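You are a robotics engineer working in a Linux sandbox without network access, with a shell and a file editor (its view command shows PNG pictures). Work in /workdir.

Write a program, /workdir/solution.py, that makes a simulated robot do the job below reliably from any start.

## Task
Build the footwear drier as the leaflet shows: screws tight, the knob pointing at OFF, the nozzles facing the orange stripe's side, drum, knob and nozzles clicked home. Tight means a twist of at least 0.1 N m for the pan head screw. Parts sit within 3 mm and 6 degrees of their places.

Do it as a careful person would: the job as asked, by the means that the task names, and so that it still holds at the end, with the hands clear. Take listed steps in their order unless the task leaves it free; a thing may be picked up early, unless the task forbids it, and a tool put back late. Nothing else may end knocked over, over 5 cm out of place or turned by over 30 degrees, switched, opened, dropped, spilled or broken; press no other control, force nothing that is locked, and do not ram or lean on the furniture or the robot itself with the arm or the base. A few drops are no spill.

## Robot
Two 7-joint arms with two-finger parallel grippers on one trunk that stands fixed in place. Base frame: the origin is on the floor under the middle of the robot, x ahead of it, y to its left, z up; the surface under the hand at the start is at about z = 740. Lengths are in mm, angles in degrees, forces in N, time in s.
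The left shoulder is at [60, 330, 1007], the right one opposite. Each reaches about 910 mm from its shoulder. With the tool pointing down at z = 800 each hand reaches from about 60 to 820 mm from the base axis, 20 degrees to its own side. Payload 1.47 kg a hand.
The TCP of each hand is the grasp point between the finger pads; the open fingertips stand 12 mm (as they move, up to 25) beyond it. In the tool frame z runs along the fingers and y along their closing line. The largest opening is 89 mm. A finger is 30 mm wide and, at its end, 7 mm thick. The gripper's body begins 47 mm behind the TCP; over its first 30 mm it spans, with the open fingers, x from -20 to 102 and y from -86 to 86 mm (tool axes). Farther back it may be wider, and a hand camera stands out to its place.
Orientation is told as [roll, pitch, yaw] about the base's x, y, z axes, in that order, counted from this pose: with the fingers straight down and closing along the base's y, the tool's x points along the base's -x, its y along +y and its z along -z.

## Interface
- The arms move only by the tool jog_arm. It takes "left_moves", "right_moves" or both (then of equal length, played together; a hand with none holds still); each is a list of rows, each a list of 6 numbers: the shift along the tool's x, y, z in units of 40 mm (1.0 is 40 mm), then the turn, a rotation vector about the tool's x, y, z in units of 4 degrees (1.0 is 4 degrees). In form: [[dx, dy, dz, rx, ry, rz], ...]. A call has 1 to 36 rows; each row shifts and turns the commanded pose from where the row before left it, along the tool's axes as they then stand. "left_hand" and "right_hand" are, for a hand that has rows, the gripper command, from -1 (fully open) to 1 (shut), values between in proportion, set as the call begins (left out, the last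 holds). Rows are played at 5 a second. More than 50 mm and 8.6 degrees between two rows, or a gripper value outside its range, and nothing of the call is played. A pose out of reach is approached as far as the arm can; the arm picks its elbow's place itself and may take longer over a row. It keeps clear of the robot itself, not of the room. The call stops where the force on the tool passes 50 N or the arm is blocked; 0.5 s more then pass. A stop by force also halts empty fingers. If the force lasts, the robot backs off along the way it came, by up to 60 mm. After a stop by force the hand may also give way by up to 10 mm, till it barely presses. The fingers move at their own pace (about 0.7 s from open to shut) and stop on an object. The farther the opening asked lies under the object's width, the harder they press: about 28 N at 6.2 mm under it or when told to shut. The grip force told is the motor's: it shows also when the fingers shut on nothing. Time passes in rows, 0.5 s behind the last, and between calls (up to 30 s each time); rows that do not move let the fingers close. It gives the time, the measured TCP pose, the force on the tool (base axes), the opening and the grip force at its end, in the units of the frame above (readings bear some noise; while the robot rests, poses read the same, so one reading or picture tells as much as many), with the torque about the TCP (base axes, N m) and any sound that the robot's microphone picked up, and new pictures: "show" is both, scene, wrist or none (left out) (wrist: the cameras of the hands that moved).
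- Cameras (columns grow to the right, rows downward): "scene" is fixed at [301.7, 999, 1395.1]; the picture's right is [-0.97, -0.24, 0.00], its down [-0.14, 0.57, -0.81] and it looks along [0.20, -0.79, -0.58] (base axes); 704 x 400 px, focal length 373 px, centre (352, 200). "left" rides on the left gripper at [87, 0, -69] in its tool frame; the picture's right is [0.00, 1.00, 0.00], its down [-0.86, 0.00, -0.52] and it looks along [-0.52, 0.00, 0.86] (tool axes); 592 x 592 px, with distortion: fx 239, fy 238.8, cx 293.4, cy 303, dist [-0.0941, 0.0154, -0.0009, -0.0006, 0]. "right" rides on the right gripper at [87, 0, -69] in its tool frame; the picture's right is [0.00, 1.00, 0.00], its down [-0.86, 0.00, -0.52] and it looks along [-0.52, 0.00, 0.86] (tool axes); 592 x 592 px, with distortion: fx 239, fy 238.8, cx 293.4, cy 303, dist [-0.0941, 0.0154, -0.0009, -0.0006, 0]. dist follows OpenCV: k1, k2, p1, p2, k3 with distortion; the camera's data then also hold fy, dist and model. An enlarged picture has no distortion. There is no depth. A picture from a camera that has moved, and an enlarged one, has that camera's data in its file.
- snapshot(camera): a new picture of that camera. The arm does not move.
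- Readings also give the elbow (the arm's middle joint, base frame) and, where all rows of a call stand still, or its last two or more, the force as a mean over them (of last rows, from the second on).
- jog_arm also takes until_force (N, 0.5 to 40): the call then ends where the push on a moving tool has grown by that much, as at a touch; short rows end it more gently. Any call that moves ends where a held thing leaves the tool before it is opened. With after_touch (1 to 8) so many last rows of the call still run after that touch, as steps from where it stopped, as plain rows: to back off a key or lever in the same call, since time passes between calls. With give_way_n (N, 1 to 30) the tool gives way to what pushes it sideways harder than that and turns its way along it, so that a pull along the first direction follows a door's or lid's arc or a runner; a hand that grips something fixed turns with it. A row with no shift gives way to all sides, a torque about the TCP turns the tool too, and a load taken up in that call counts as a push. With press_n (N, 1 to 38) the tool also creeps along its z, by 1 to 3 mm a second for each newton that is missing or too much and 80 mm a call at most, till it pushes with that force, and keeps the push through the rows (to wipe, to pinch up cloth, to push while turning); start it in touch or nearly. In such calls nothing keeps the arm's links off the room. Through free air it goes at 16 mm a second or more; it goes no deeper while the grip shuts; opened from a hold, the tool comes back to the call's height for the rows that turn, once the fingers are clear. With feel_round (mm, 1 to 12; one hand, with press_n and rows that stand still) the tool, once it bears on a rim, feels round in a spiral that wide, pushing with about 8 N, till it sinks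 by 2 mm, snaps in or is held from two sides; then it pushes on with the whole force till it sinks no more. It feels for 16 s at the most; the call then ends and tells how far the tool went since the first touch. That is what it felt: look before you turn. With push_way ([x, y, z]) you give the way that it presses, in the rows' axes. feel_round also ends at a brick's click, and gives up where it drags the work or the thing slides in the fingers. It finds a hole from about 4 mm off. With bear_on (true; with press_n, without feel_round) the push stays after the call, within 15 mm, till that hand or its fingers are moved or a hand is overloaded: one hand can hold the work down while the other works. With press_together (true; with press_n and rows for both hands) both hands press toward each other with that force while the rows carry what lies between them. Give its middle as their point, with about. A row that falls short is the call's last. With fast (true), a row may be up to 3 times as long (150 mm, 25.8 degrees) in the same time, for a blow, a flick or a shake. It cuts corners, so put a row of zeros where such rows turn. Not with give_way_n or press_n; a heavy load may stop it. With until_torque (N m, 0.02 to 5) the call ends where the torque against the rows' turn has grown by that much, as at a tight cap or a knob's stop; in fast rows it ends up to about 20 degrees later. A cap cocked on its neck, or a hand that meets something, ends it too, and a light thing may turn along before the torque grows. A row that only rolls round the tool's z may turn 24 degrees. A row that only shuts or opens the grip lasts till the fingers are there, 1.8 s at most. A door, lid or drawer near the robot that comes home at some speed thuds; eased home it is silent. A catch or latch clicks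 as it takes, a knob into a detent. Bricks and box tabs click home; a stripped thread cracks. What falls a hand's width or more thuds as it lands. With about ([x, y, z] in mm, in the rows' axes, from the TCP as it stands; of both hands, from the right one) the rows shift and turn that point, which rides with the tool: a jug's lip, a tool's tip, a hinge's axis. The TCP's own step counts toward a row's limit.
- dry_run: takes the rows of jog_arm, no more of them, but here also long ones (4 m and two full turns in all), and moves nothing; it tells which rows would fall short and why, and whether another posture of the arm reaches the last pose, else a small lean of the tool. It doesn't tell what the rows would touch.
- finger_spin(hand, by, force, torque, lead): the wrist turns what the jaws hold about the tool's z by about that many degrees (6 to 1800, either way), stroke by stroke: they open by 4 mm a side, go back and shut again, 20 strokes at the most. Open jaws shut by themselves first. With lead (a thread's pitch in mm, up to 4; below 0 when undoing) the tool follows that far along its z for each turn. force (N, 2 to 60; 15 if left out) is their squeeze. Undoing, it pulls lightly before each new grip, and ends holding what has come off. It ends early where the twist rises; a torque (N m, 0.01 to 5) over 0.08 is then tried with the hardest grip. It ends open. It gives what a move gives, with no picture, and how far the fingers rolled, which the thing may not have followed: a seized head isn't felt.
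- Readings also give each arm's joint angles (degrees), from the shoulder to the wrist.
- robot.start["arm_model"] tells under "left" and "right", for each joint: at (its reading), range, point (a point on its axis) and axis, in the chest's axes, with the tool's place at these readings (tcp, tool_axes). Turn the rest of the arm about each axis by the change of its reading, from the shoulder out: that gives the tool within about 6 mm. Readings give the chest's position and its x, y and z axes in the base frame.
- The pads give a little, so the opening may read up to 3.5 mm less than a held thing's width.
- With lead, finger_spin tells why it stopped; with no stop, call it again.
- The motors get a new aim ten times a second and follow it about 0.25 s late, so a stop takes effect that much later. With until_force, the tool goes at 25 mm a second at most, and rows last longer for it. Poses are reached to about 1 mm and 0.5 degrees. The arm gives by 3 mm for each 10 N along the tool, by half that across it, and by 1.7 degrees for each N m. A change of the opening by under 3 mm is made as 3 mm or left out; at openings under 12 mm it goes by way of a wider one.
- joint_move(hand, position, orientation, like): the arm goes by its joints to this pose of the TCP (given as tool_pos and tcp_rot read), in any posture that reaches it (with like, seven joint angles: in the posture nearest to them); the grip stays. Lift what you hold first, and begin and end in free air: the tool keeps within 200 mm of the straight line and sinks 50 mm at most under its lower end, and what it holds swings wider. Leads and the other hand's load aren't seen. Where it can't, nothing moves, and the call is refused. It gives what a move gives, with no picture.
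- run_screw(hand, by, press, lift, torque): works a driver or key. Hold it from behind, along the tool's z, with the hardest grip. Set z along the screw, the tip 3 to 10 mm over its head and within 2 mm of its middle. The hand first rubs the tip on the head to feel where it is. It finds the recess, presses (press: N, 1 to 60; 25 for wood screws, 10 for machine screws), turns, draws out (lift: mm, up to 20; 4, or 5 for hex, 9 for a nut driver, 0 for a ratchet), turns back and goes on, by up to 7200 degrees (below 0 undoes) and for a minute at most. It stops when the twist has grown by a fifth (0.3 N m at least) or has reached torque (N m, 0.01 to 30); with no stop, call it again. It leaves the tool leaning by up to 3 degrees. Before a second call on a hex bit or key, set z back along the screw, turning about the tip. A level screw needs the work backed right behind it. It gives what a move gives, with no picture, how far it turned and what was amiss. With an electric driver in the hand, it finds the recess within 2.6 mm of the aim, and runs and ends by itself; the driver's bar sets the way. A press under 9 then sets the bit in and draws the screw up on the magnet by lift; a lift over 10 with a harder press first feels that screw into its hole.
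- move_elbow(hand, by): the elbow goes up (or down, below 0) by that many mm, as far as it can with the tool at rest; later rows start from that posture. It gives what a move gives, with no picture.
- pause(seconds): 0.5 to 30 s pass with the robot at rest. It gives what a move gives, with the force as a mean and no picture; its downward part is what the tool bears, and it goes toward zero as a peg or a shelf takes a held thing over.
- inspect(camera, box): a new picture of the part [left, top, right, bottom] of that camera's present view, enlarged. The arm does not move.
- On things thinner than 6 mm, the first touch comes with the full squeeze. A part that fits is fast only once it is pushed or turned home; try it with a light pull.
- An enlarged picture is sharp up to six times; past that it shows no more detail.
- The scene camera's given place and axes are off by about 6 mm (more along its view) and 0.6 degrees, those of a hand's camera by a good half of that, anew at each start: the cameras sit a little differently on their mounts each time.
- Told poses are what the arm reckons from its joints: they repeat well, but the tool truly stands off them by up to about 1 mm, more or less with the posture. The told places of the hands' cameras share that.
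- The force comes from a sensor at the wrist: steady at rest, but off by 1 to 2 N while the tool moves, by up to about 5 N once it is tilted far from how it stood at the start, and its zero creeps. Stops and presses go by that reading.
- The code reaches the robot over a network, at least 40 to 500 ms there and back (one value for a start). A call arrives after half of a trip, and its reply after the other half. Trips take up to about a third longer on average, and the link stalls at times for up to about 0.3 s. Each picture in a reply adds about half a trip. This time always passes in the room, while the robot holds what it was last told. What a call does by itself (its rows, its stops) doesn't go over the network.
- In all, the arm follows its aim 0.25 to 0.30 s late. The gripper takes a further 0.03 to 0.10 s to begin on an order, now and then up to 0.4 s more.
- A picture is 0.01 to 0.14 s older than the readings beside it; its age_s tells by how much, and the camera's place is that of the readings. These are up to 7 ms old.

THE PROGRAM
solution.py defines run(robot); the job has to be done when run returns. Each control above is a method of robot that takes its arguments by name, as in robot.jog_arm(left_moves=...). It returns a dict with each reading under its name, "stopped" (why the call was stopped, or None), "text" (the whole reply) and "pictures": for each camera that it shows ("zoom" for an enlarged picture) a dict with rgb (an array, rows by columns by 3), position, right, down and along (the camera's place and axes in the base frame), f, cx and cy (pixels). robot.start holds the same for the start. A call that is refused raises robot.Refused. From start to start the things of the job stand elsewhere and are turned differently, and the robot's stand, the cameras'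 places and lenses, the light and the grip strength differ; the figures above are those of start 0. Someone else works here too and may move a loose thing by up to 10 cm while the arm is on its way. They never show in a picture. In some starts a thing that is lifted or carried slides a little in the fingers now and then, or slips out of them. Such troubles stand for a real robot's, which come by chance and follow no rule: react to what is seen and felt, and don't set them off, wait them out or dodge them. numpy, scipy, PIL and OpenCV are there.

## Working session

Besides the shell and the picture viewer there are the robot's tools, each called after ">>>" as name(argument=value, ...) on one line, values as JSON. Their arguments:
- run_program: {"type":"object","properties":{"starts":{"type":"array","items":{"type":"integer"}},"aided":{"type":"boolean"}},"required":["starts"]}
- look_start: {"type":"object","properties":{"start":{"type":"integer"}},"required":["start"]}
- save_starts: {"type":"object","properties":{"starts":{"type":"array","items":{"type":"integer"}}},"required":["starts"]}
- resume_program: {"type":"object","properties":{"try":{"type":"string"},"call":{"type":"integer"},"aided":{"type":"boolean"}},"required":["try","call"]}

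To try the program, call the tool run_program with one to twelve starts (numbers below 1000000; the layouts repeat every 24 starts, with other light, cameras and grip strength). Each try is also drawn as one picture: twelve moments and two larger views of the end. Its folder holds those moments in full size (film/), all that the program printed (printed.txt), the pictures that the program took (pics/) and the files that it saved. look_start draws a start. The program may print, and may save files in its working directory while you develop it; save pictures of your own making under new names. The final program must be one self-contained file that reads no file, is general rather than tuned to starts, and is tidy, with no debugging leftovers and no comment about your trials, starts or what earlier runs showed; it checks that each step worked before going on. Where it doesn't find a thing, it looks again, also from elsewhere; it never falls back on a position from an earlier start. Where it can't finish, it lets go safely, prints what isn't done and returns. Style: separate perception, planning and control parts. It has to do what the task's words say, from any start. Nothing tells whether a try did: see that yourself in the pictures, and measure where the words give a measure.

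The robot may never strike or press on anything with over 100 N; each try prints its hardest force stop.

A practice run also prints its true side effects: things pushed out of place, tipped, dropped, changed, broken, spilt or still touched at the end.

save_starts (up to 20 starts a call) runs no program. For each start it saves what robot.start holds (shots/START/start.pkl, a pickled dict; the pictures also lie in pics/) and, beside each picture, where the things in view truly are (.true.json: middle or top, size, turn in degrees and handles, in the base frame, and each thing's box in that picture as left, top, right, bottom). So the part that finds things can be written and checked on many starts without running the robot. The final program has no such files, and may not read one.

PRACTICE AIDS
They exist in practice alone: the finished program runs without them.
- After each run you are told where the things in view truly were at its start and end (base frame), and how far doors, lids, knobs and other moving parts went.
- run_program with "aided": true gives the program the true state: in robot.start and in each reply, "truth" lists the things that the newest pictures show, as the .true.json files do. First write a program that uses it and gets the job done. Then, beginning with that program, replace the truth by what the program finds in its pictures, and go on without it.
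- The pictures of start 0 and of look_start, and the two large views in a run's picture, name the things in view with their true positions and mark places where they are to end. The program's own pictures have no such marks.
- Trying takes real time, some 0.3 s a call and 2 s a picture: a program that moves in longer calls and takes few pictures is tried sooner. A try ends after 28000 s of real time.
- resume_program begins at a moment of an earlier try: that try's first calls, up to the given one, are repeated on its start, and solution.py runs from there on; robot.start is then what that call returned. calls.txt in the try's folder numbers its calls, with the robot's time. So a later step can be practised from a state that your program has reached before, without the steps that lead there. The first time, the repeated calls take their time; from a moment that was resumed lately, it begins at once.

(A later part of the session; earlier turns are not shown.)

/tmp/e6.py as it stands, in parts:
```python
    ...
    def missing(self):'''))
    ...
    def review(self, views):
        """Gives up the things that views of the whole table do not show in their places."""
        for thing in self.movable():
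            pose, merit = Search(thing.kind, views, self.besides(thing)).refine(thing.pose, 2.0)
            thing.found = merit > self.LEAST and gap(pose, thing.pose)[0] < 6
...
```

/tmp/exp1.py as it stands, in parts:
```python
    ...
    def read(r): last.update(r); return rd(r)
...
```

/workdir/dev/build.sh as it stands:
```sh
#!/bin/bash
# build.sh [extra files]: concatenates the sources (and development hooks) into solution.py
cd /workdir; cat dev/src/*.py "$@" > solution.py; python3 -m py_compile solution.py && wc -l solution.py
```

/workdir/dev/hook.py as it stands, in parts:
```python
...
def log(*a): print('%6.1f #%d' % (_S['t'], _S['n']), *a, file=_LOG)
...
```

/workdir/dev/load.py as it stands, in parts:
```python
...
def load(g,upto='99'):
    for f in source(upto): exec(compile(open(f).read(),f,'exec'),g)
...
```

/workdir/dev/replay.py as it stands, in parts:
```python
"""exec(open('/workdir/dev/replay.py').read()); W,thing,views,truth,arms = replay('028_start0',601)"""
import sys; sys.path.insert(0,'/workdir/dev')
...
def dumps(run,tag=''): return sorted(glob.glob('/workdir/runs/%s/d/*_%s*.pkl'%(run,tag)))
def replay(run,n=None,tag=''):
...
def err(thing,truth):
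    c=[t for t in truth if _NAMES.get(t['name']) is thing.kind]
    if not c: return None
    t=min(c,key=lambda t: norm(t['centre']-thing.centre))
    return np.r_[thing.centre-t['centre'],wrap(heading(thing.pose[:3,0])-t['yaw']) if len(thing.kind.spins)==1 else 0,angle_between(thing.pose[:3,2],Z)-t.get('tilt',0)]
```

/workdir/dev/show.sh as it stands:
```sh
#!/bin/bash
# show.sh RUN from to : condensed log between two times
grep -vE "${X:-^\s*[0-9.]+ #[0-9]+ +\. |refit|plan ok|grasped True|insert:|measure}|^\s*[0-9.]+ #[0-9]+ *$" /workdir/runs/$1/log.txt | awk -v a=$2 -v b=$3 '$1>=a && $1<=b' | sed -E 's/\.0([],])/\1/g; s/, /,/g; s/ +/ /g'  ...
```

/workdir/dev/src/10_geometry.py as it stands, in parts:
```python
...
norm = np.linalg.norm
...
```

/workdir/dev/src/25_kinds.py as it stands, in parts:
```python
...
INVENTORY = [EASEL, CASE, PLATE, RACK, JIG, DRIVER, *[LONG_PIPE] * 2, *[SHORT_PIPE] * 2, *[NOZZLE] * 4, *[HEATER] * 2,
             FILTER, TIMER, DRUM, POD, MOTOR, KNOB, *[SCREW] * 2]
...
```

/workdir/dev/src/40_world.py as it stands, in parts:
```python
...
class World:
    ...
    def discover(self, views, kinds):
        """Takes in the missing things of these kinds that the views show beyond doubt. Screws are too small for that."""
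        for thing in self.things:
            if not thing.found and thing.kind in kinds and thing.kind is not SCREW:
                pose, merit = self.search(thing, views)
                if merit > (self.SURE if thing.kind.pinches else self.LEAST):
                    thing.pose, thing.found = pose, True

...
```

```bash
cd /workdir; cat dev/src/60_control.py dev/src/65_skills.py | head -420
```

```text
# ======================================================================================================
# CONTROL
# ======================================================================================================

class Trouble(Exception):
    """Something has not gone as planned, and may be tried again."""


class Arm:
    """One arm with its gripper and its camera."""

    ROW_UNITS, MOST_ROWS, WIDEST = np.array([40, 40, 40, 4, 4, 4]), 36, 88.8

    def __init__(self, robot, side):
        self.robot, self.side = robot, side
        self.shoulder = np.add(robot.start["chest position"], robot.start["arm_model"][side]["point"][0])
        self.load, self.parked = None, False
        self.snapped, self.bumped = False, False        # whether a click was heard; whether it ran into something
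        self.table_hue, self.idle_force = None, 0.0     # how its camera shows the table; what its wrist reads in free air
        self.parking = pointing_down((*self.shoulder[:2] + (260, 130 * np.sign(self.shoulder[1])), TABLE + 360))
        self._read(robot.start)
        self.aim, self.readings = self.pose, 1          # the commanded pose, as judged from so many readings
        picture = robot.start["pictures"][side]
        left, _, right = np.linalg.svd(np.c_[picture["right"], picture["down"], picture["along"]])
        self.mount = inv(self.pose) @ frame(left @ right, picture["position"])

    def _read(self, reply):
        place, angles, self.opening, self.elbow, joints = (
            reply[f"{self.side}_{name}"] for name in ("tool_pos", "tcp_rot", "opening", "elbow", "joint angles"))
        self.pose = frame(Rotation.from_euler("xyz", angles, degrees=True).as_matrix() @ HAND_DOWN, place)
        self.twist, self.wound_up = joints[6] * np.sign(self.shoulder[1]), abs(joints[0]) > 115
        self.snapped |= "snap" in str(reply.get("heard"))
        return reply

    def _call(self, name, **arguments):
        try:
            return getattr(self.robot, name)(**arguments)
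        except self.robot.Refused as refusal:
            raise Trouble(f"{name} was refused: {refusal}") from None

    def _rows(self, poses, stride):
        rows, at = [], self.aim
        for pose in poses:
            distance, angle = gap(at, pose)
            count = max(1, int(np.ceil(max(distance / stride, angle / min(stride, 6), (at - pose)[2, 3] / 14))))
            stops = [between(at, pose, step / count) for step in range(count + 1)]
            rows += [twist_of(inv(a) @ b) / self.ROW_UNITS for a, b in zip(stops, stops[1:])]
            at = pose
        return rows

    def _jog(self, poses=(), stride=30, still=0, opening=None, **options):
        """Plays rows through the poses and then some that stand still. Returns why it was stopped, if it was."""
        rows = np.round(self._rows(poses, stride) + [np.zeros(6)] * still, 5)
        if opening is not None:
            options[f"{self.side}_hand"] = float(np.clip(1 - 2 * opening / self.WIDEST, -1, 1))
        for part in np.array_split(rows, np.ceil(len(rows) / self.MOST_ROWS)):
            stopped = self._read(self._call("jog_arm", **{f"{self.side}_moves": part.tolist()}, **options))["stopped"]
            if stopped:
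                break
        aim = poses[-1] if len(poses) else self.aim
        distance, angle = gap(aim, self.pose)
        if stopped or "press_n" in options or distance > 2 or angle > 1:
            self.aim, self.readings = self.pose, 1
        elif len(poses):
            self.readings = min(self.readings + 1, 5)
            self.aim = between(aim, self.pose, 1 / self.readings)
        if self.load is not None and self.is_empty() and opening is None:
            raise Trouble(f"the {self.load.kind.name} slipped out of the fingers")
        return stopped

    def is_empty(self):
        return self.opening < 1.5 and self.load.kind is not CASE

    def move(self, *poses, stride=30, **options):
        """Goes through the poses in free air, and makes sure of the last."""
        for path in (poses, poses[-1:], poses[-1:]):
            stopped = self._jog(path, stride, **options)
            distance, angle = gap(self.pose, poses[-1])
            if stopped or distance > 25:
                break
            if distance < 1.5 and angle < 1:
                return
        if stopped or distance > 3.5 or angle > 2:
            self.bumped |= bool(stopped) and "left the tool" not in stopped
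            raise Trouble(f"the {self.side} arm fell {distance:.0f} mm short ({stopped or 'out of reach'})")

    def rise(self, height, stride=30):
        self.move(shift(z=height) @ self.aim, stride=stride)

    def touch(self, pose, force, stride):
        """Goes toward the pose until it meets with a force. Returns whether it did."""
        return bool(self._jog([pose], stride, until_force=force))

    def wipe(self, pose, force):
        """Goes to the pose while bearing on what is under the fingers."""
        self._jog([pose], 3, press_n=force)

    def press(self, force, seconds):
        """Bears straight down, giving way to the sides."""
        self._jog(still=round(5 * seconds), press_n=min(force + max(self.idle_force, 0), 38),
                  push_way=np.round(-self.pose[2, :3], 4).tolist(), give_way_n=1 if force < 8 else 2)

    def ease(self):
        """Takes the force off after pressing."""
        self.press(1.5, 2)

    def set_opening(self, opening):
        self._jog(still=1 if opening == 0 else 3, opening=opening)

    def pause(self):
        return self._read(self._call("pause", seconds=0.5))

    def raise_elbow(self):
        """Brings the elbow back up, where it has sunk. Returns whether the arm then stands as planned."""
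        planned = Posture(self.shoulder, self.pose[None]).elbow[0]
        if planned[2] - self.elbow[2] > 15:
            self._read(self._call("move_elbow", hand=self.side, by=float(planned[2] - self.elbow[2])))
        return norm(planned - self.elbow) < 150

    def unwind(self, pose):
        """Goes up, and then by the joints to an upright pose, with the elbow up and the wrist untwisted."""
        hanging = 0 if self.load is None else self.pose[2, 3] - self.load.corners()[:, 2].min()
        self._jog([shift(z=max(0, pose[2, 3] + hanging - self.pose[2, 3])) @ self.pose])
        like = [-np.sign(self.shoulder[1]) * heading(pose[:3, 3] - self.shoulder), -25, 0, 120, 0, 80, 0]
        angles = Rotation.from_matrix(pose[:3, :3] @ HAND_DOWN).as_euler("xyz", degrees=True)
        self._read(self._call("joint_move", hand=self.side, position=(pose[:3, 3] + hanging * Z).tolist(),
                              orientation=angles.tolist(), like=like))
        self.aim, self.readings = self.pose, 1

    def run_screw(self, torque):
        """Turns the screw under the held screwdriver. Returns why it stopped, if it did."""
        reply = self._read(self._call("run_screw", hand=self.side, by=3600, press=10, lift=4, torque=torque))
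        self.aim, self.readings = self.pose, 1
        return reply["stopped"]

    def look(self):
        """The whole picture of the hand's camera, once the arm is at rest."""
        self.idle_force = self.pause()[f"{self.side}_mean force"][2]
        picture = self._call("snapshot", camera=self.side)["pictures"][self.side]
        return View(picture, self.pose @ self.mount, [Body(hand_shape(round(self.opening)), self.pose)])

    def enlarge(self, view, points):
        """The part of the present view that shows the points, enlarged; none if that is most of the view."""
        pixels = view.project(points)
        low, high = pixels.min(0) - 12, pixels.max(0) + 12
        half = max((high - low).max() / 2, view.size[0] / 12 + 1)
        if half > view.size[0] / 3:
            return []
        middle = np.clip((low + high) / 2, half, np.array(view.size) - 1 - half)
        picture = self._call("inspect", camera=self.side, box=np.r_[middle - half, middle + half].astype(int).tolist())
        return [View(picture["pictures"]["zoom"], view.pose, view.screens)]


class Seat:
    """The place of a part on a base (a thing, or the part in another seat). Heights count from that place.

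    entry   the height at which the part meets the seat's rim
    loose   the height at which it comes to rest, before it is clicked or screwed home
    let_go  the height at which the fingers leave it to drop in, if they cannot follow it down
    """

    def __init__(self, kind, base, place, entry, loose=0.0, let_go=None):
        self.kind, self._base, self.place = kind, base, place
        self.entry, self.loose, self.let_go = entry, loose, let_go
        self.thing, self.sunk = None, 0.0       # the part in it, and how far that has been screwed in

    @property
    def base(self):
        return self._base.thing if isinstance(self._base, Seat) else self._base

    @property
    def is_filled(self):
        return self.thing is not None and self.thing.base is self.base is not None

    @property
    def is_open(self):
        """Whether it is empty, and on a base that is in its place."""
        on_hand = self._base.is_filled if isinstance(self._base, Seat) else self._base.found
        return on_hand and not self.is_filled

    @property
    def home(self):
        return self.base.pose @ self.place

    @property
    def lowest(self):
        return self.loose if self.let_go is None else self.let_go

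    @property
    def target(self):
        """The pose to which the hand brings the part."""
        return self.home @ shift(z=self.lowest)

    @property
    def rise(self):
        """How far above the target the hand takes its last look."""
        return self.entry - self.lowest + 22

    def holds(self, thing):
        """Whether a part sits in the seat, loose or fast."""
        error = twist_of(inv(self.home) @ self.kind.turned_like(thing.pose, self.home))
        return norm(error[:2]) < 3 and -4 < error[2] < self.loose + 4 and norm(error[3:5]) < (12 if self.let_go else 6)

    def take(self, thing):
        """Notes that the part is in the seat. One that can turn there keeps its heading."""
        yaw = twist_of(inv(self.home) @ thing.pose)[5] if self.kind in (KNOB, NOZZLE) else 0
        self.thing, thing.base = thing, self.base
        thing.local = self.place @ shift(z=0 if thing.fast else self.loose - self.sunk) @ turn(Z, yaw)


class Hands:
    """The skills of the two arms: looking for things, taking them, and putting them in place."""

    SURVEY = {"left": ((380, 700), (620, 580), (400, 420), (660, 300), (400, 130), (620, 60)),
              "right": ((400, -60), (640, -130), (640, -350), (400, -330))}
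    PECKS = [(0, 0), (1, 0), (-1, 0), (0, 1), (0, -1), (2, 0), (-2, 0), (1, 1), (-1, -1), (1, -1), (-1, 1), (3, 0), (-3, 0)]
    TORQUE, RECESS = 0.25, 5                    # N m to which a screw is tightened; how deep the driver sits in its head

    def __init__(self, robot, world):
        self.world, self.arms = world, [Arm(robot, "left"), Arm(robot, "right")]
        self.shunned = []                               # tool poses at which something has gone wrong
        self.pressed = []                               # the parts that have been pressed home
        self.holster_tries = 0                          # how often the screwdriver, as now held, has been taken there
        self.holster = Seat(DRIVER, world.one(JIG), shift(*HOLSTER, 11.5), entry=73)

    def planner(self, thing, **options):
        return Planner(self.world, thing, self.arms, self.shunned, **options)

    # ---- Travelling ----

    def _route(self, arm, goal, opening):
        points = [hand_cloud(round(width))[0][::3] for width in (arm.opening, opening) if width is not None]
        if arm.load is not None:
            points.append(load_points(arm.load.kind, inv(arm.load.local)))
        unseen = max((thing.kind.height for thing in self.world.missing()), default=0)
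        relief = Relief(self.world.besides(arm.load), TABLE + unseen)
        return route(arm.shoulder, relief, arm.aim, goal, np.vstack(points), arm.twist)

    def _follow(self, arm, poses, goal, opening):
        """Straight up, along the poses, and then warily straight down."""
        if gap(arm.aim, poses[0])[0] > 2:
            arm.move(poses[0])
        arm.move(*poses, opening=opening)
        arm.raise_elbow()
        if gap(arm.aim, goal)[0] > 0.5:
            arm.move(goal, until_force=12)

    def park(self, arm):
        if not arm.parked:
            poses = self._route(arm, arm.parking, None)
            if poses is not None:
                try:
                    self._follow(arm, poses, arm.parking, None)
                except Trouble:
                    if arm.bumped or arm.load is not None:
                        raise
            if gap(arm.pose, arm.parking)[0] > 10 or not arm.raise_elbow() or arm.wound_up:
                arm.unwind(arm.parking)
            arm.parked = True

    def travel(self, arm, goal, opening=None):
        """Takes the hand over all things to the goal. The other arm makes room first."""
        for other in self.arms:
            if other is not arm or (arm.wound_up and arm.load is None):
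                self.park(other)
        poses = self._route(arm, goal, opening)
        if poses is None:
            self.park(arm)
            poses = self._route(arm, goal, opening)
        if poses is None:
            raise Trouble(f"the {arm.side} hand has no way to its goal")
        arm.parked = False
        self._follow(arm, poses, goal, opening)

    # ---- Looking ----

    def look(self, arm, *clouds):
        """The hand's view, and enlarged views of the clouds of points."""
        view = arm.look()
        label_colours(view, arm.table_hue)
        self.world.blank_room(view)
        self.world.notice_gone(view)
        return [view] + [enlarged for points in clouds for enlarged in arm.enlarge(view, points)]

    def survey(self, offset=(0, 0), yaw=180):
        """Views of the whole table, for each arm."""
        views = {arm: [] for arm in self.arms}
        for arm in self.arms:
            for place in self.SURVEY[arm.side]:
                pose = pointing_down((*np.add(place, offset), TABLE + 320), yaw, 28)
                if np.isfinite(Posture(arm.shoulder, pose[None]).strain(lenient=1)[0]):
                    self.travel(arm, pose, Arm.WIDEST)
                    views[arm].append(arm.look())
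        return views

    def first_survey(self):
        """Surveys the table, and learns from it how each camera sits and what colour it gives the table."""
        world, by_arm = self.world, self.survey()
        for arm, views in by_arm.items():
            arm.mount = fit_mount(views, arm.mount, arm.opening)
            arm.table_hue = table_hue(views)
            for view in views:
                label_colours(view, arm.table_hue)
        everything = sum(by_arm.values(), [])
        world.outline_table(everything)
        world.discover(everything, (EASEL, CASE, PLATE, RACK))
        for (arm, views), kinds in zip(by_arm.items(), ((CASE, PLATE), (CASE, RACK))):
            bodies = [thing for thing in world.besides() if thing.kind in kinds]
            if bodies:
                arm.mount = arm.mount @ fit_tilt(bodies, views, inv(arm.mount)[:3, 3])
        for view in everything:
            world.blank_room(view)
        for thing in world.besides():
            thing.pose = Search(thing.kind, everything, world.besides(thing)).refine(thing.pose, 2.0)[0]
        return everything

    def later_survey(self, offset=(0, 0), yaw=180):
        by_arm = self.survey(offset, yaw)
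        for arm, views in by_arm.items():
            for view in views:
                label_colours(view, arm.table_hue)
                self.world.blank_room(view)
                self.world.notice_gone(view)
        return sum(by_arm.values(), [])

    def overlook(self, thing, earlier, *clouds):
        """Views of a thing from a good side, other than that of the earlier views."""
        arm, tool = plan_view(self.arms, self.world, thing, [view.eye for view in earlier])
        if arm is None:
            return []
        self.travel(arm, tool, Arm.WIDEST)
        return self.look(arm, *clouds or [thing.corners()])

    def examine(self, thing):
        """Looks closely at where a thing is thought to be, and from further sides as long as doubt remains."""
        views = self.overlook(thing, []) if thing.kind in (CASE, PLATE) else []
        for _ in range(3):
            earlier, before = views[-2:], thing.heart
            views = earlier + self.overlook(thing, earlier)
            if len(views) == len(earlier):
                return
            merit = self.world.locate(thing, views)
            settled, plain = norm(thing.heart - before) < 15, thing.kind.is_at_rest(thing.pose)
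            if (plain and merit > (World.SURE if settled else 0.72)) or (earlier and settled):
                return

    def track_down(self, views):
        """Takes in what the views show of the missing things, and examines the likely places of the rest."""
        case, refuted = self.world.one(CASE), collections.defaultdict(list)
        self.world.discover(views, INVENTORY)
        for thing in self.world.missing():
            for _ in range(6 if thing.kind is SCREW else 2):
                pose, merit = self.world.search(thing, views, away_from(refuted[thing.kind]))
                if merit > 0:
                    thing.pose = pose
                    self.examine(thing)
                    if thing.found:
                        break
                    refuted[thing.kind].append(carry(pose, thing.kind.heart))
            if case.found and not thing.found:
                thing.pose = case.pose @ shift(z=LEDGE)
                self.examine(thing)

    def find_missing(self):
        """Looks for each missing thing where it was last, and then all over the table from new sides."""
        for thing in self.world.missing():
            if thing.local is not None:
                self.examine(thing)
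        for offset, yaw in (((0, 0), 180), ((-30, 90), 150), ((20, -90), 210)):
            if self.world.missing():
                self.track_down(self.later_survey(offset, yaw))
        if self.world.missing():
            raise Trouble(f"the {self.world.missing()[0].kind.name} cannot be found")

    # ---- Taking and putting ----

    def grasp(self, move):
        """Takes hold of a thing. Returns False, without doing so, if it is not where the move expects it."""
        arm, thing = move.arm, move.thing
        with self.shunning(move.start @ move.grip):
            self.travel(arm, shift(z=HOVER) @ move.start @ move.grip, pick_opening(move.width))
            views = self.look(arm, thing.corners())
            if thing.base is None:
                self.world.locate(thing, views)
            elif not self.world.refit(thing, views):
                raise Trouble(f"the {thing.kind.name} is not where it was")
            start = thing.kind.turned_like(thing.pose, move.start)
            distance, angle = gap(start @ shift(*thing.kind.heart), move.start @ shift(*thing.kind.heart))
            if not thing.found or distance > 4 or angle > 5:
                if thing.found and thing.base is None and not thing.kind.is_at_rest(thing.pose):
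                    self.examine(thing)
                return False
            self._descend(arm, thing, start @ move.grip)
            arm.set_opening(0)
            if not -4.5 - 3 * (thing.kind is SCREW) < arm.opening - move.width < 3:
                width = arm.opening
                arm.set_opening(pick_opening(move.width))
                raise Trouble(f"the fingers shut to {width:.0f} mm on the {thing.kind.name}")
        error = twist_of(inv(start @ move.grip) @ arm.pose) * (1, 0, 1, 0, 1, 0)        # the pads settle the rest
        thing.base, thing.local, arm.load = arm, inv(move.grip @ pose_of(error)), thing
        self.holster_tries = 0
        return True

    @contextlib.contextmanager
    def shunning(self, tool):
        """Keeps later plans away from this pose of the tool, if trouble arises."""
        try:
            yield
        except Trouble:
            self.shunned.append(tool)
            raise

    def _descend(self, arm, thing, tool):
        """Lowers the open hand round a thing. Where the fingertips must all but touch the ground, it feels for it."""
        clearance = carry(tool, hand_cloud(round(arm.opening))[0])[:, 2].min() - thing.corners()[:, 2].min()
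        arm.move(shift(z=HOVER - 10) @ tool)
        if clearance < 2 and thing.base is None and not arm.touch(shift(z=2) @ tool, 8, 5):
            if arm.touch(shift(z=-clearance - 2.5) @ tool, 3, 0.5) and arm.pose[2, 3] < tool[2, 3] + 2:
```

```bash
cd /workdir; cat dev/src/60_control.py dev/src/65_skills.py | tail -n +420
```

```text
            if arm.touch(shift(z=-clearance - 2.5) @ tool, 3, 0.5) and arm.pose[2, 3] < tool[2, 3] + 2:
                tool = shift(z=arm.pose[2, 3] + max(clearance, 0.8) - tool[2, 3]) @ tool
        arm.touch(tool, 8, 5)
        if gap(arm.pose, tool)[0] > 3:
            arm.bumped = True
            raise Trouble(f"the hand met something on its way down to the {thing.kind.name}")

    def release(self, arm, base=None):
        """Opens the fingers a little and lifts them clear."""
        arm.load.ride_on(base)
        arm.load = None
        arm.set_opening(release_opening(arm.opening + 1))
        arm.rise(10, stride=5)
        arm.rise(HOVER - 10)

    def deliver(self, move, seat=None):
        """Carries the held thing to the move's goal; if it has slid too far for that, it is set down elsewhere."""
        arm, thing = move.arm, move.thing
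        for _ in range(4):
            rise = seat.rise if move.final else HOVER
            self.travel(arm, shift(z=rise) @ move.goal @ move.grip)
            foot = thing.corners()[thing.corners()[:, 2] < thing.corners()[:, 2].min() + 50]
            views = self.look(arm, np.vstack([foot, foot - move.final * rise * Z]))
            if not self.world.refit_held(thing, views):
                break
            if move.final and not self.world.refit(seat.base, views):
                if seat is self.holster:
                    self.world.locate(seat.base, views)
                raise Trouble(f"the {seat.base.kind.name} is not where it was")
            goal = thing.kind.turned_like(seat.target, move.goal) if move.final else move.goal
            distance, angle = gap(goal @ inv(thing.local), move.goal @ move.grip)
            if distance < 6 and angle < 4:
                return self.insert(arm, seat, goal) if move.final else self.set_down(arm, goal)
            planner = self.planner(thing)
            move = move.final and planner.direct(seat.target, seat.rise) or planner.aside()
            if move is None:
                break
        raise Trouble(f"the {thing.kind.name} sits badly in the fingers")

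    def set_down(self, arm, goal):
        """Lowers the held thing till it touches, and lets go. If that is not where it should, it has to be sought."""
        thing, tool = arm.load, goal @ inv(arm.load.local)
        arm.move(shift(z=HOVER - 10) @ tool, until_force=6)
        for height, force, stride in ((4, 6, 5), (-4, 3, 0.7), (-60, 3, 2)):
            if arm.touch(shift(z=height) @ tool, force, stride):
                break
        as_planned = gap(arm.pose, tool)[0] < 6 and thing.kind.is_at_rest(goal)
        self.release(arm)
        thing.pose, thing.found = goal, as_planned

    def nudge(self, stroke):
        """Pushes or drags a thing with the shut fingertips. It and its neighbours must then be sought anew."""
        arm = stroke.arm
        self.shunned.append(stroke.start)
        self.travel(arm, shift(z=30) @ stroke.start, 0)
        on_top = norm((stroke.start[:3, 3] - stroke.thing.heart)[:2]) < 1
        if arm.touch(shift(z=-8 * on_top) @ stroke.start, 3, 1.5):
            arm.wipe(shift(z=arm.aim[2, 3] - stroke.end[2, 3]) @ stroke.end, 4)
        else:
            arm.touch(stroke.end, 8, 3)
        arm.rise(HOVER)
        for thing in self.world.loose():
            thing.found = norm(thing.heart - stroke.thing.heart) > stroke.thing.shape.radius + 30

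    def insert(self, arm, seat, goal):
        """Lowers the held part into its seat, trying round about if it lands on the rim, and checks that it is in."""
        thing, delicate = arm.load, seat.let_go is not None
        tool, spacing = shift(z=-seat.lowest) @ goal @ inv(thing.local), 1.0 if delicate else 1.8
        sight = unit((thing.heart - carry(arm.pose, arm.mount[:3, 3])) * (1, 1, 0))
        arm.snapped, height = False, seat.entry + 11
        with self.shunning(tool):
            for along, aside in self.PECKS:
                aim = moved(tool, spacing * (along * sight + aside * np.cross(Z, sight)))
                arm.move(shift(z=height + 4) @ aim, stride=10)
                if delicate:
                    arm.touch(shift(z=seat.entry + 3) @ aim, 3, 2)
                    arm.touch(shift(z=seat.lowest) @ aim, 2, 0.5)
                else:
                    arm.touch(shift(z=seat.lowest - 1) @ aim, 4, 1.5)
                    arm.press(6, 2.5)
                height = arm.pose[2, 3] - tool[2, 3]
                if height < seat.entry - max(2.3, 0.3 * (seat.entry - seat.lowest)):
                    break
                arm.rise(4 if delicate else 6, stride=3)
            else:
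                raise Trouble(f"the {thing.kind.name} does not go into its seat")
            if not delicate:
                if height > seat.loose + 1:
                    arm.press(14, 3)
                arm.ease()
                if arm.pose[2, 3] - tool[2, 3] > seat.loose + 4:
                    raise Trouble(f"the {thing.kind.name} sticks above its seat")
            thing.fast = arm.snapped
            self.release(arm)
            seat.take(thing)
            self.confirm(arm, seat)

    def is_seated(self, seat, views):
        """Whether the views show the part in its seat. If they do not seem to, it is looked at from two more sides."""
        thing = seat.thing
        for attempt in range(3):
            if attempt:
                views = self.overlook(thing, views) + views[:2 * (attempt - 1)]
            before = thing.local
            seated = self.world.measure(thing, views) and seat.holds(thing)
            thing.local = thing.local if seated else before
            seat.take(thing)
            if seated:
                return True
        return False

    def confirm(self, arm, seat):
        if not self.is_seated(seat, self.look(arm, seat.thing.corners())):
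            raise Trouble(f"the {seat.kind.name} is not in its seat")

    def check(self, stand, seats):
        """Looks whether the case or the jig is still in its place, and all that shows of the parts seated on it."""
        def showing():
            return (seat for seat in seats
                    if seat.is_filled and seat.thing.rides_on(stand) and not self.world.is_covered(seat.thing))

        views = self.overlook(stand, [], stand.corners(), *(seat.thing.corners() for seat in showing()))
        plate = self.world.one(PLATE)
        if not self.world.refit(plate if plate.base is stand else stand, views[:1]):
            self.examine(stand)
        for seat in showing():
            thing = seat.thing
            zooms = sorted((view for view in views[1:] if view.frames(thing.corners()).all()), key=lambda view: view.focal)
            if stand.found and not self.is_seated(seat, views[:1] + zooms[-1:]):
                thing.ride_on(None)
                self.examine(thing)

    def click(self, seat):
        """Presses a part home with the shut fingertips till it clicks, or for a second time with all force."""
        thing = seat.thing
        arm, tool = plan_press(self.arms, Relief(self.world.besides()), carry(thing.pose, thing.kind.height * Z))
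        if arm is None:
            raise Trouble(f"no hand can press on the {thing.kind.name}")
        self.travel(arm, shift(z=25) @ tool, 0)
        arm.snapped, arm.idle_force = False, 0.0
        arm.move(shift(z=8) @ tool)
        arm.touch(shift(z=-8) @ tool, 3, 1.5)
        for force in (12, 22, 31, 38, 38):
            if not arm.snapped:
                arm.press(force, 2.5)
        arm.ease()
        sunk = tool[2, 3] - arm.pose[2, 3]
        arm.rise(10, stride=5)
        arm.rise(HOVER - 20)
        thing.fast = arm.snapped or (thing in self.pressed and sunk > seat.loose - 2)
        self.pressed.append(thing)
        seat.take(thing)
        self.confirm(arm, seat)
        if not thing.fast:
            raise Trouble(f"the {thing.kind.name} has not clicked")

    def straighten(self, seat):
        """Turns a seated part till it points the right way."""
        thing = seat.thing
        for _ in range(4):
            error = twist_of(inv(thing.pose) @ seat.home)[5]
            if abs(error) < 3:
                return
            move = self.planner(thing).direct(thing.pose @ turn(Z, error), 0)
            if move is None:
                break
            if self.grasp(move):
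                try:
                    move.arm.move(thing.pose @ turn(Z, twist_of(inv(thing.pose) @ seat.home)[5]) @ inv(thing.local), stride=2)
                finally:
                    self.release(move.arm, seat.base)
                self.confirm(move.arm, seat)
        raise Trouble(f"the {thing.kind.name} does not point the right way")

    def drag(self, arm, path):
        """Draws the held case along the path, with the gripped wall a little off the table."""
        case, grip = arm.load, inv(arm.load.local)
        try:
            for pose in path:
                if arm.touch(shift(z=3) @ pose @ grip, 25, 5):
                    break
            arm.touch(shift(z=-3) @ arm.aim, 10, 1)
        finally:
            self.release(arm)
            case.pose = upright(case.pose)
        self.examine(case)

    def drive(self, move, seat):
        """Sets the held screwdriver on a screw and turns it. The screw is fast if it is then tight and down."""
        arm, driver, screw = move.arm, move.thing, seat.thing
        self.travel(arm, shift(z=20) @ move.goal @ move.grip)
        views = self.look(arm, np.vstack([screw.corners(), driver.pose[:3, 3] + 30 * Z]))
        if not self.world.refit_held(driver, views) or not self.world.measure(screw, views):
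            raise Trouble("the screw and the screwdriver's tip are not both seen")
        seat.take(screw)
        plumb = pointing_down((0, 0, 0), heading(-arm.aim[:3, 0]))
        on_head = moved(plumb, carry(screw.pose, SCREW.height * Z) - carry(plumb, driver.local[:3, 3]))
        arm.move(shift(z=15) @ on_head)
        arm.move(shift(z=6) @ on_head, stride=5)
        stopped = next(filter(None, (arm.run_screw(self.TORQUE) for _ in range(8))), "")
        lowest = arm.pose
        arm.rise(8, stride=4)
        arm.rise(22)
        views = self.look(arm, np.vstack([screw.corners(), driver.pose[:3, 3] + 30 * Z]))
        self.world.refit_held(driver, views)
        proud = carry(inv(seat.home) @ lowest, driver.local[:3, 3])[2] + self.RECESS - SCREW.height
        seat.sunk = np.clip(seat.loose - proud, 0, seat.loose)
        seat.take(screw)
        screw.fast = self.world.measure(screw, views) and "grown" in stopped and proud < 2.5
        seat.take(screw)

    def free(self, arm):
        """Leaves the hand empty: the screwdriver goes back to its holster, a part onto the table."""
        thing = arm.load
        if thing is None:
            return
        arm.pause()
        if arm.is_empty():
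            arm.load = None
            return self.world.lose(thing)
        seen = self.world.refit_held(thing, self.look(arm, thing.corners()))
        planner = self.planner(thing)
        if thing.kind is DRIVER and seen and self.holster.is_open and self.holster_tries < 3:
            move = planner.direct(self.holster.target, self.holster.rise)
            if move:
                self.holster_tries += 1
                return self.deliver(move, self.holster)
        move = planner.aside() or planner.anyhow()
        if move is None:
            raise Trouble(f"there is no room to set the {thing.kind.name} down")
        self.travel(arm, shift(z=HOVER) @ move.goal @ move.grip)
        self.set_down(arm, move.goal)
        thing.found &= seen

    def back_off(self):
        """Lifts the hands that have run into something. Returns whether there were any."""
        bumped = [arm for arm in self.arms if arm.bumped]
        for arm in bumped:
            with contextlib.suppress(Trouble):
                arm.rise(40, stride=10)
            arm.bumped = False
        return bool(bumped)
```

```bash
cd /workdir; cat > /tmp/reg1.py <<'E'
import time,sys
exec(open('/workdir/dev/replay.py').read())
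for run in sys.argv[1:]:
    fs=dumps(run,'survey')
    W,thing,views,truth,arms=replay(fs[0])
    t=time.process_time()
    W.discover(views,INVENTORY)
    s=run.split('start')[1]
    import json,os
    # truth from the later dumps (whole list)
    T={}
    for f in dumps(run)[:25]:
        for x in pickle.load(open(f,'rb'))['truth']:
            T.setdefault((x['name'],)+tuple(np.round(np.array(x['centre'])/15)),x)
    truth=list(T.values())
    bad=[(t_.kind.name,np.round(err(t_,truth)).tolist()) for t_ in W.things if t_.found and err(t_,truth) is not None and (norm(err(t_,truth)[:3])>5 or abs(err(t_,truth)[4])>8)]
    print(run,'%.0fs'%(time.process_time()-t),'missing',[x.kind.name for x in W.missing()],'bad',bad)
    W.review(views); print('   review missing',[x.kind.name for x in W.missing()],flush=True)
    print('   old:',[l.strip()[:150] for l in open('/workdir/runs/%s/log.txt'%run) if 'discover' in l][0])
E
(OMP_NUM_THREADS=1 timeout 560 python3 /tmp/reg1.py 031_start1 031_start2 031_start3 031_start4 031_start5 > /tmp/a.txt 2>&1 &  OMP_NUM_THREADS=1 timeout 560 python3 /tmp/reg1.py 031_start6 031_start7 031_start8 031_start9 031_start11 > /tmp/b.txt 2>&1; wait); cat /tmp/a.txt /tmp/b.txt | cut -c1-260
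```

```text
031_start1 24s missing ['short pipe', 'screw', 'screw'] bad []
   review missing ['short pipe', 'screw', 'screw']
   old: 99.3 #52 discover; missing ['short pipe', 'screw', 'screw'] [16s]
031_start2 21s missing ['screwdriver', 'pod', 'screw', 'screw'] bad [('nozzle', [-53.0, -185.0, 1.0, -108.0, -2.0]), ('nozzle', [-163.0, -218.0, 1.0, -174.0, -2.0]), ('nozzle', [-116.0, -324.0, 0.0, 73.0, -2.0])]
   review missing ['screwdriver', 'pod', 'screw', 'screw']
   old: 99.7 #52 discover; missing ['screwdriver', 'pod', 'screw', 'screw'] [15s]
031_start3 23s missing ['screwdriver', 'screw', 'screw'] bad [('nozzle', [14.0, -69.0, 0.0, 4.0, 0.0]), ('nozzle', [-20.0, -132.0, 0.0, -8.0, 0.0]), ('nozzle', [-97.0, -202.0, -8.0, 152.0, 90.0])]
   review missing ['screwdriver', 'screw', 'screw']
   old: 86.7 #51 discover; missing ['screwdriver', 'screw', 'screw'] [14s]
031_start4 24s missing ['screwdriver', 'screw', 'screw'] bad [('nozzle', [-2.0, -82.0, -0.0, -58.0, 0.0]), ('nozzle', [-119.0, -155.0, -9.0, -173.0, 90.0]), ('nozzle', [-95.0, -19.0, -9.0, 87.0, 90.0])]
   review missing ['screwdriver', 'screw', 'screw']
   old: 96.9 #52 discover; missing ['screwdriver', 'screw', 'screw'] [16s]
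031_start5 23s missing ['screw', 'screw'] bad [('nozzle', [25.0, -153.0, 8.0, -125.0, -92.0]), ('nozzle', [-24.0, -258.0, 0.0, 5.0, -2.0]), ('nozzle', [7.0, -77.0, 0.0, 159.0, -2.0])]
   review missing ['screw', 'screw']
   old: 80.5 #50 discover; missing ['screw', 'screw'] [15s]
031_start6 24s missing ['screw', 'screw'] bad [('nozzle', [2.0, -76.0, 9.0, 75.0, -92.0]), ('nozzle', [4.0, -169.0, 9.0, 24.0, -92.0]), ('nozzle', [24.0, -268.0, 1.0, -60.0, -2.0])]
   review missing ['screw', 'screw']
   old: 83.3 #48 discover; missing ['screw', 'screw'] [15s]
031_start7 22s missing ['screw', 'screw'] bad [('nozzle', [-3.0, -242.0, 0.0, 97.0, -2.0]), ('nozzle', [-2.0, -83.0, -0.0, -106.0, -2.0]), ('nozzle', [-90.0, -44.0, -0.0, -89.0, -2.0])]
   review missing ['screw', 'screw']
   old: 82.1 #51 discover; missing ['screw', 'screw'] [16s]
031_start8 23s missing ['screwdriver', 'screw', 'screw'] bad [('nozzle', [90.0, -119.0, 1.0, 174.0, -2.0])]
   review missing ['screwdriver', 'screw', 'screw']
   old: 81.3 #48 discover; missing ['screwdriver', 'screw', 'screw'] [14s]
031_start9 21s missing ['screwdriver', 'screw', 'screw'] bad [('nozzle', [7.0, -114.0, 9.0, 116.0, -92.0]), ('nozzle', [-69.0, -82.0, 9.0, 78.0, -92.0])]
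   review missing ['screwdriver', 'screw', 'screw']
   old: 82.7 #51 discover; missing ['screw', 'screw'] [14s]
031_start11 24s missing ['screwdriver', 'screw', 'screw'] bad []
   review missing ['screwdriver', 'screw', 'screw']
   old: 97.0 #48 discover; missing ['screwdriver', 'screw', 'screw'] [15s]
```

```bash
cd /workdir; cat > /tmp/reg2.py <<'E'
import time,sys,traceback
exec(open('/workdir/dev/replay.py').read())
for run in sys.argv[1:]:
  for tag,fn in (('locate','locate'),('held','refit_held'),('measure','measure')):
    out=[];t0=time.process_time();n=0
    for f in dumps(run,tag):
        W,thing,views,truth,arms=replay(f)
        t=time.process_time()
        try: r=getattr(W,fn)(thing,views)
        except Exception: print(f,traceback.format_exc()); continue
        n+=1
        e=err(thing,truth)
        if e is None or norm(e[:3])>2.5 or abs(e[3])>4 or abs(e[4])>4 or r<0.5 or time.process_time()-t>15:
            out.append('%s %s %.2f %s %.0fs'%(f.split('/')[-1][:4],thing.kind.name,r,None if e is None else np.round(e).astype(int).tolist(),time.process_time()-t))
    print(run,tag,n,'%.0fs'%(time.process_time()-t0),out,flush=True)
E
(OMP_NUM_THREADS=1 timeout 500 python3 /tmp/reg2.py 031_start3 031_start5 > /tmp/a.txt 2>&1 &  OMP_NUM_THREADS=1 timeout 500 python3 /tmp/reg2.py 031_start4 031_start9 > /tmp/b.txt 2>&1; wait); cat /tmp/a.txt /tmp/b.txt | cut -c1-600
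```

```text
031_start3 locate 31 22s ['0058 screwdriver 0.55 None 2s', '0063 screwdriver 0.58 None 4s', '0876 nozzle 0.76 None 0s', '0919 nozzle 0.78 None 0s', '0959 nozzle 0.74 None 0s', '1001 nozzle 0.74 None 0s', '1028 nozzle 0.73 None 0s']
031_start3 held 40 4s ['0295 heater 1.00 [0, -2, -3, 0, 3] 0s', '0468 screwdriver 1.00 None 0s', '0478 screwdriver 1.00 None 0s', '0483 screwdriver 1.00 None 0s', '0496 screwdriver 1.00 None 0s', '0503 screwdriver 1.00 None 0s', '0534 screwdriver 1.00 None 0s', '0540 screwdriver 1.00 None 0s', '0591 screwdriver 1.00 None 0s', '0599 screwdriver 1.00 None 0s', '0605 screwdriver 1.00 None 0s', '0617 screwdriver 1.00 None 0s', '0628 screwdriver 1.00 None 0s', '0639 screwdriver 1.00 None 0s', '0650 screwdriver 1.00 None 0s', '0662 screwdriver 1.00 None 0s', '0674 screwdriver 1.00 None 0s', '0884 no
031_start3 measure 44 11s ['0496 screw 0.00 [2, 18, 1, 0, 0] 0s', '0514 screwdriver 1.00 None 0s', '0520 screwdriver 1.00 None 0s', '0534 screw 0.00 [2, 18, 2, 0, 0] 0s', '0551 screwdriver 1.00 None 0s', '0576 screwdriver 1.00 None 0s', '0685 screwdriver 1.00 None 0s', '0691 screwdriver 1.00 None 0s', '0705 screwdriver 1.00 None 0s', '0844 short pipe 1.00 [0, 0, 3, 0, 0] 0s', '0895 nozzle 1.00 None 0s', '0913 nozzle 1.00 None 0s', '0938 nozzle 1.00 None 0s', '0951 nozzle 1.00 None 0s', '0979 nozzle 1.00 None 0s', '0993 nozzle 1.00 None 0s', '1047 nozzle 1.00 None 0s', '1060 nozzle 1.00 None 0s
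031_start5 locate 30 12s ['0733 nozzle 0.72 None 0s', '0772 nozzle 0.78 None 0s', '0795 nozzle 0.78 None 0s', '0816 nozzle 0.76 None 0s', '0857 nozzle 0.72 None 0s', '0890 nozzle 0.76 None 0s', '0931 nozzle 0.73 None 0s', '0958 nozzle 0.76 None 0s']
031_start5 held 36 3s ['0424 screwdriver 1.00 None 0s', '0435 screwdriver 1.00 None 0s', '0440 screwdriver 1.00 None 0s', '0448 screwdriver 1.00 None 0s', '0456 screwdriver 1.00 None 0s', '0481 screwdriver 1.00 None 0s', '0491 screwdriver 1.00 None 0s', '0498 screwdriver 1.00 None 0s', '0524 screwdriver 1.00 None 0s', '0534 screwdriver 1.00 None 0s', '0540 screwdriver 1.00 None 0s', '0742 nozzle 1.00 None 0s', '0780 nozzle 1.00 None 0s', '0804 nozzle 1.00 None 0s', '0825 nozzle 1.00 None 0s', '0898 nozzle 1.00 None 0s', '0943 nozzle 1.00 None 0s', '0966 nozzle 1.00 None 0s']
031_start5 measure 42 11s ['0424 screw 1.00 [-3, 0, 0, 0, 1] 0s', '0435 screw 1.00 [-2, 0, -4, 0, 2] 0s', '0440 screw 1.00 [-2, 1, -2, 0, 1] 0s', '0448 screw 1.00 [0, 0, -11, 0, 1] 0s', '0467 screwdriver 1.00 None 0s', '0481 screw 1.00 [-2, 1, -5, 0, 2] 0s', '0491 screw 1.00 [-1, 0, -7, 0, 0] 0s', '0510 screwdriver 1.00 None 0s', '0524 screw 1.00 [-2, 1, -4, 0, 2] 0s', '0534 screw 1.00 [-2, 1, -2, 0, 2] 0s', '0551 screwdriver 1.00 None 0s', '0753 nozzle 1.00 None 0s', '0766 nozzle 1.00 None 0s', '0836 nozzle 1.00 None 0s', '0850 nozzle 1.00 None 0s', '0874 nozzle 1.00 None 0s', '0882 screwdriv
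031_start4 locate 38 38s ['0059 screwdriver 0.60 None 2s', '0064 screwdriver 0.59 None 4s', '0132 case 0.66 [-3, 0, 0, 0, 0] 1s', '0352 timer 0.50 [-2, -2, 0, 0, 0] 2s', '0358 timer 0.69 [-2, -2, 1, 0, 0] 0s', '0364 timer 0.47 [-2, -2, 1, 0, 0] 2s', '0370 timer 0.67 [-2, -2, 1, 0, 0] 0s', '0376 timer 0.46 [-2, -2, 1, 0, 0] 2s', '0382 timer 0.69 [-1, -2, 1, 0, 0] 0s', '0388 timer 0.48 [-2, -2, 0, 0, 0] 2s', '0425 plate 0.67 [-1, -2, 0, 0, 0] 7s', '0518 screw 0.61 [-2, -2, 0, 0, 0] 2s', '0825 nozzle 0.74 None 0s', '0863 nozzle 0.73 None 0s', '0906 nozzle 0.73 None 0s', '0954 nozzle 0.71 None 0s'
031_start4 held 28 3s ['0148 motor 1.00 [-3, 0, -1, 0, 1] 0s', '0336 filter 1.00 [-3, -1, -1, 0, 1] 0s', '0561 screwdriver 1.00 None 0s', '0571 screwdriver 1.00 None 0s', '0577 screwdriver 1.00 None 0s', '0587 screwdriver 1.00 None 0s', '0594 screwdriver 1.00 None 0s', '0833 nozzle 1.00 None 0s', '0871 nozzle 1.00 None 0s', '0916 nozzle 1.00 None 0s', '0964 nozzle 1.00 None 0s', '0988 nozzle 1.00 None 0s']
031_start4 measure 39 10s ['0346 filter 1.00 [-2, -1, 0, 0, 0] 0s', '0561 screw 1.00 [-3, 0, -3, 0, 1] 0s', '0577 screw 1.00 [-3, 0, 1, 0, 1] 0s', '0587 screw 1.00 [-3, 0, 0, 0, 1] 0s', '0607 screwdriver 1.00 None 0s', '0658 knob 1.00 [-2, -2, 0, 0, 0] 0s', '0695 screwdriver 1.00 None 0s', '0844 nozzle 1.00 None 0s', '0857 nozzle 1.00 None 0s', '0882 nozzle 1.00 None 0s', '0896 nozzle 1.00 None 0s', '0927 nozzle 1.00 None 0s', '0944 nozzle 1.00 None 0s', '1000 nozzle 1.00 None 0s', '1014 nozzle 1.00 None 0s', '1021 screwdriver 1.00 None 0s', '1035 nozzle 1.00 None 0s']
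031_start9 locate 34 13s ['0797 nozzle 0.74 None 0s', '0844 nozzle 0.79 [3, -415, -144, 135, 0] 0s', '0894 nozzle 0.76 None 0s', '0918 nozzle 0.77 [-125, -69, 9, -145, -92] 0s', '0961 nozzle 0.66 None 0s', '0986 nozzle 0.80 None 0s', '1008 nozzle 0.79 [-40, -425, -144, -32, 0] 0s', '1013 nozzle 0.78 [-40, -424, -144, -32, 0] 0s']
031_start9 held 34 3s ['0280 heater 1.00 [-1, 2, 0, 0, 1] 0s', '0512 screwdriver 1.00 None 0s', '0524 screwdriver 1.00 None 0s', '0530 screwdriver 1.00 None 0s', '0555 screwdriver 1.00 None 0s', '0565 screwdriver 1.00 None 0s', '0571 screwdriver 1.00 None 0s', '0807 nozzle 1.00 None 0s', '0853 nozzle 1.00 None 0s', '0902 nozzle 1.00 None 0s', '0926 nozzle 1.00 None 0s', '0970 nozzle 1.00 None 0s', '0995 nozzle 1.00 [-37, -413, -74, -27, 1] 0s', '1022 nozzle 1.00 None 0s']
031_start9 measure 35 9s ['0512 screw 1.00 [-2, 1, -3, 0, 1] 0s', '0524 screw 1.00 [-1, 0, -3, 0, 1] 0s', '0541 screwdriver 1.00 None 0s', '0555 screw 1.00 [-2, 0, -3, 0, 1] 0s', '0582 screwdriver 1.00 None 0s', '0674 long pipe 1.00 [-2, 0, 2, 0, 0] 0s', '0734 long pipe 1.00 [-1, 0, 3, 0, 0] 0s', '0818 nozzle 1.00 None 0s', '0834 nozzle 1.00 None 0s', '0864 nozzle 1.00 None 0s', '0884 nozzle 1.00 None 0s', '0937 nozzle 1.00 None 0s', '0952 nozzle 1.00 None 0s', '1033 nozzle 1.00 None 0s', '1046 nozzle 1.00 None 0s', '1053 screwdriver 1.00 None 0s', '1067 screw 0.00 [-43, 189, -1, 0, 0] 0s', '1
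```

```bash
cd /workdir; rm -f dev/stop.txt; dev/build.sh dev/hook.py; N=14 dev/show.sh 031_start4 690 800 | head -20; grep -n "timer" runs/031_start4/log.txt | cut -c1-150 | head -20; df -h /workdir | tail -1; du -sh runs
```

```text
2860 solution.py
 693.2 #382 locate timer 0.69 at [433,440,759] d[0.2,0.1,-0,-0,-0,0] ERR[-1.5,-2.3,0.5] tilt 0/0 
 693.2 #382 GRASP timer l c1.1 w40 lean 0/0 tw -15/5 [433,440,780]->[568,271,788] FINAL
 700.7 #388 locate timer 0.48 at [432,440,759] d[-0.4,0.3,-0.1,-0,0,0.1] ERR[-1.9,-1.9,0.4] tilt 0/0 
 717.5 #397 held timer [0.71,0.71] d[-0.5,0.1,0.5,-0,-0,-0] ERR[-1.9,-0.6,0.1] tilt 0/0 
 736.9 #408 STEP 8 check_inside cpu 57 rss 345
 736.9 #408 CHECK case
 744.5 #419 STEP 9 install plate cpu 59 rss 345
 744.5 #419 GRASP plate l c1.4 w38 lean 0/0 tw 69/-85 [641,507,772]->[661,268,823] FINAL
 758.9 #425 locate plate 0.61 at [684,502,748] d[-0.9,-1.7,-1.2,0,-0,0] ERR[-1.1,-2.3,0.2] tilt 0/0 yaw+0 
 780.3 #434 held plate [0.8,0.79] d[0.1,-0.1,-0.6,0.4,-0.1,-0.2] ERR[-1.4,-0.2,-0.6] tilt 0/1 yaw+0 
 798.5 #444 STEP 10 install screw cpu 61 rss 345
 798.5 #444 GRASP screw l c11.1 w11 lean 0/0 tw -108/-73 [414,503,768]->[632,636,768] 
175: 644.6 #346 STEP 7 install timer cpu 50 rss 345
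177: 644.6 #346 GRASP timer l c1.1 w40 lean 0/0 tw -16/5 [433.0, 442.0, 782.0]->[568.0, 271.0, 788.0] FINAL
178: 653.6 #352   locate timer 0.43 at [433.0, 442.0, 760.0] d[0.0, 0.0, 0.0, 0.0, 0.0, 0.0] ERR[-0.8, 0.3, 1.9] tilt 0/0 
180: 653.6 #352 EXAMINE timer [433.0, 442.0, 760.0]
181: 662.0 #358   locate timer 0.69 at [432.0, 440.0, 759.0] d[-1.0, -2.5, -1.3, 0.0, -0.0, 0.7] ERR[-1.8, -2.2, 0.6] tilt 0/0 
183: 662.0 #358 GRASP timer l c1.1 w40 lean 0/0 tw -15/5 [432.0, 440.0, 780.0]->[568.0, 271.0, 788.0] FINAL
184: 669.5 #364   locate timer 0.45 at [432.0, 440.0, 759.0] d[0.0, 0.0, 0.0, -0.0, -0.0, 0.0] ERR[-1.8, -2.2, 0.6] tilt 0/0 
186: 669.5 #364 EXAMINE timer [432.0, 440.0, 759.0]
187: 677.7 #370   locate timer 0.67 at [432.0, 440.0, 759.0] d[0.2, -0.2, 0.0, 0.0, 0.0, -0.0] ERR[-1.7, -2.4, 0.6] tilt 0/0 
189: 677.7 #370 GRASP timer l c1.1 w40 lean 0/0 tw -15/5 [432.0, 440.0, 780.0]->[568.0, 271.0, 788.0] FINAL
190: 685.0 #376   locate timer 0.46 at [432.0, 440.0, 759.0] d[0.0, 0.0, 0.0, -0.0, -0.0, -0.0] ERR[-1.7, -2.4, 0.6] tilt 0/0 
192: 685.0 #376 EXAMINE timer [432.0, 440.0, 759.0]
193: 693.2 #382   locate timer 0.69 at [433.0, 440.0, 759.0] d[0.2, 0.1, -0.0, -0.0, -0.0, 0.0] ERR[-1.5, -2.3, 0.5] tilt 0/0 
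195: 693.2 #382 GRASP timer l c1.1 w40 lean 0/0 tw -15/5 [433.0, 440.0, 780.0]->[568.0, 271.0, 788.0] FINAL
196: 700.7 #388   locate timer 0.48 at [432.0, 440.0, 759.0] d[-0.4, 0.3, -0.1, -0.0, 0.0, 0.1] ERR[-1.9, -1.9, 0.4] tilt 0/0 
200: 717.5 #397   held timer [0.71, 0.71] d[-0.5, 0.1, 0.5, -0.0, -0.0, -0.0] ERR[-1.9, -0.6, 0.1] tilt 0/0 
207: 736.9 #408   measure timer [0.58, 0.73] d[0.0, 0.1, 1.4, -1.2, 0.1, -0.0] ERR[-1.1, -0.6, 1.7] tilt 1/0 
221: 744.5 #419   measure timer [0.63, 0.75] d[0.6, 0.2, 1.8, -1.3, -0.0, 0.0] ERR[-1.0, -0.1, 2.1] tilt 1/0 
363:1423.1 #647     refit timer True 0.8 d[0.4, -2.4, -0.1, -0.0, 0.0, -0.0] ERR[-1.4, -3.0, 0.5] tilt 0/0 
370:1444.9 #658     refit timer True 0.7 d[-0.6, -0.1, -0.2, 0.0, 0.0, 0.0] ERR[-1.9, -2.1, 0.3] tilt 0/0 
/dev/vda        252G  7.1G   75G   9% /
5.4G	runs
```

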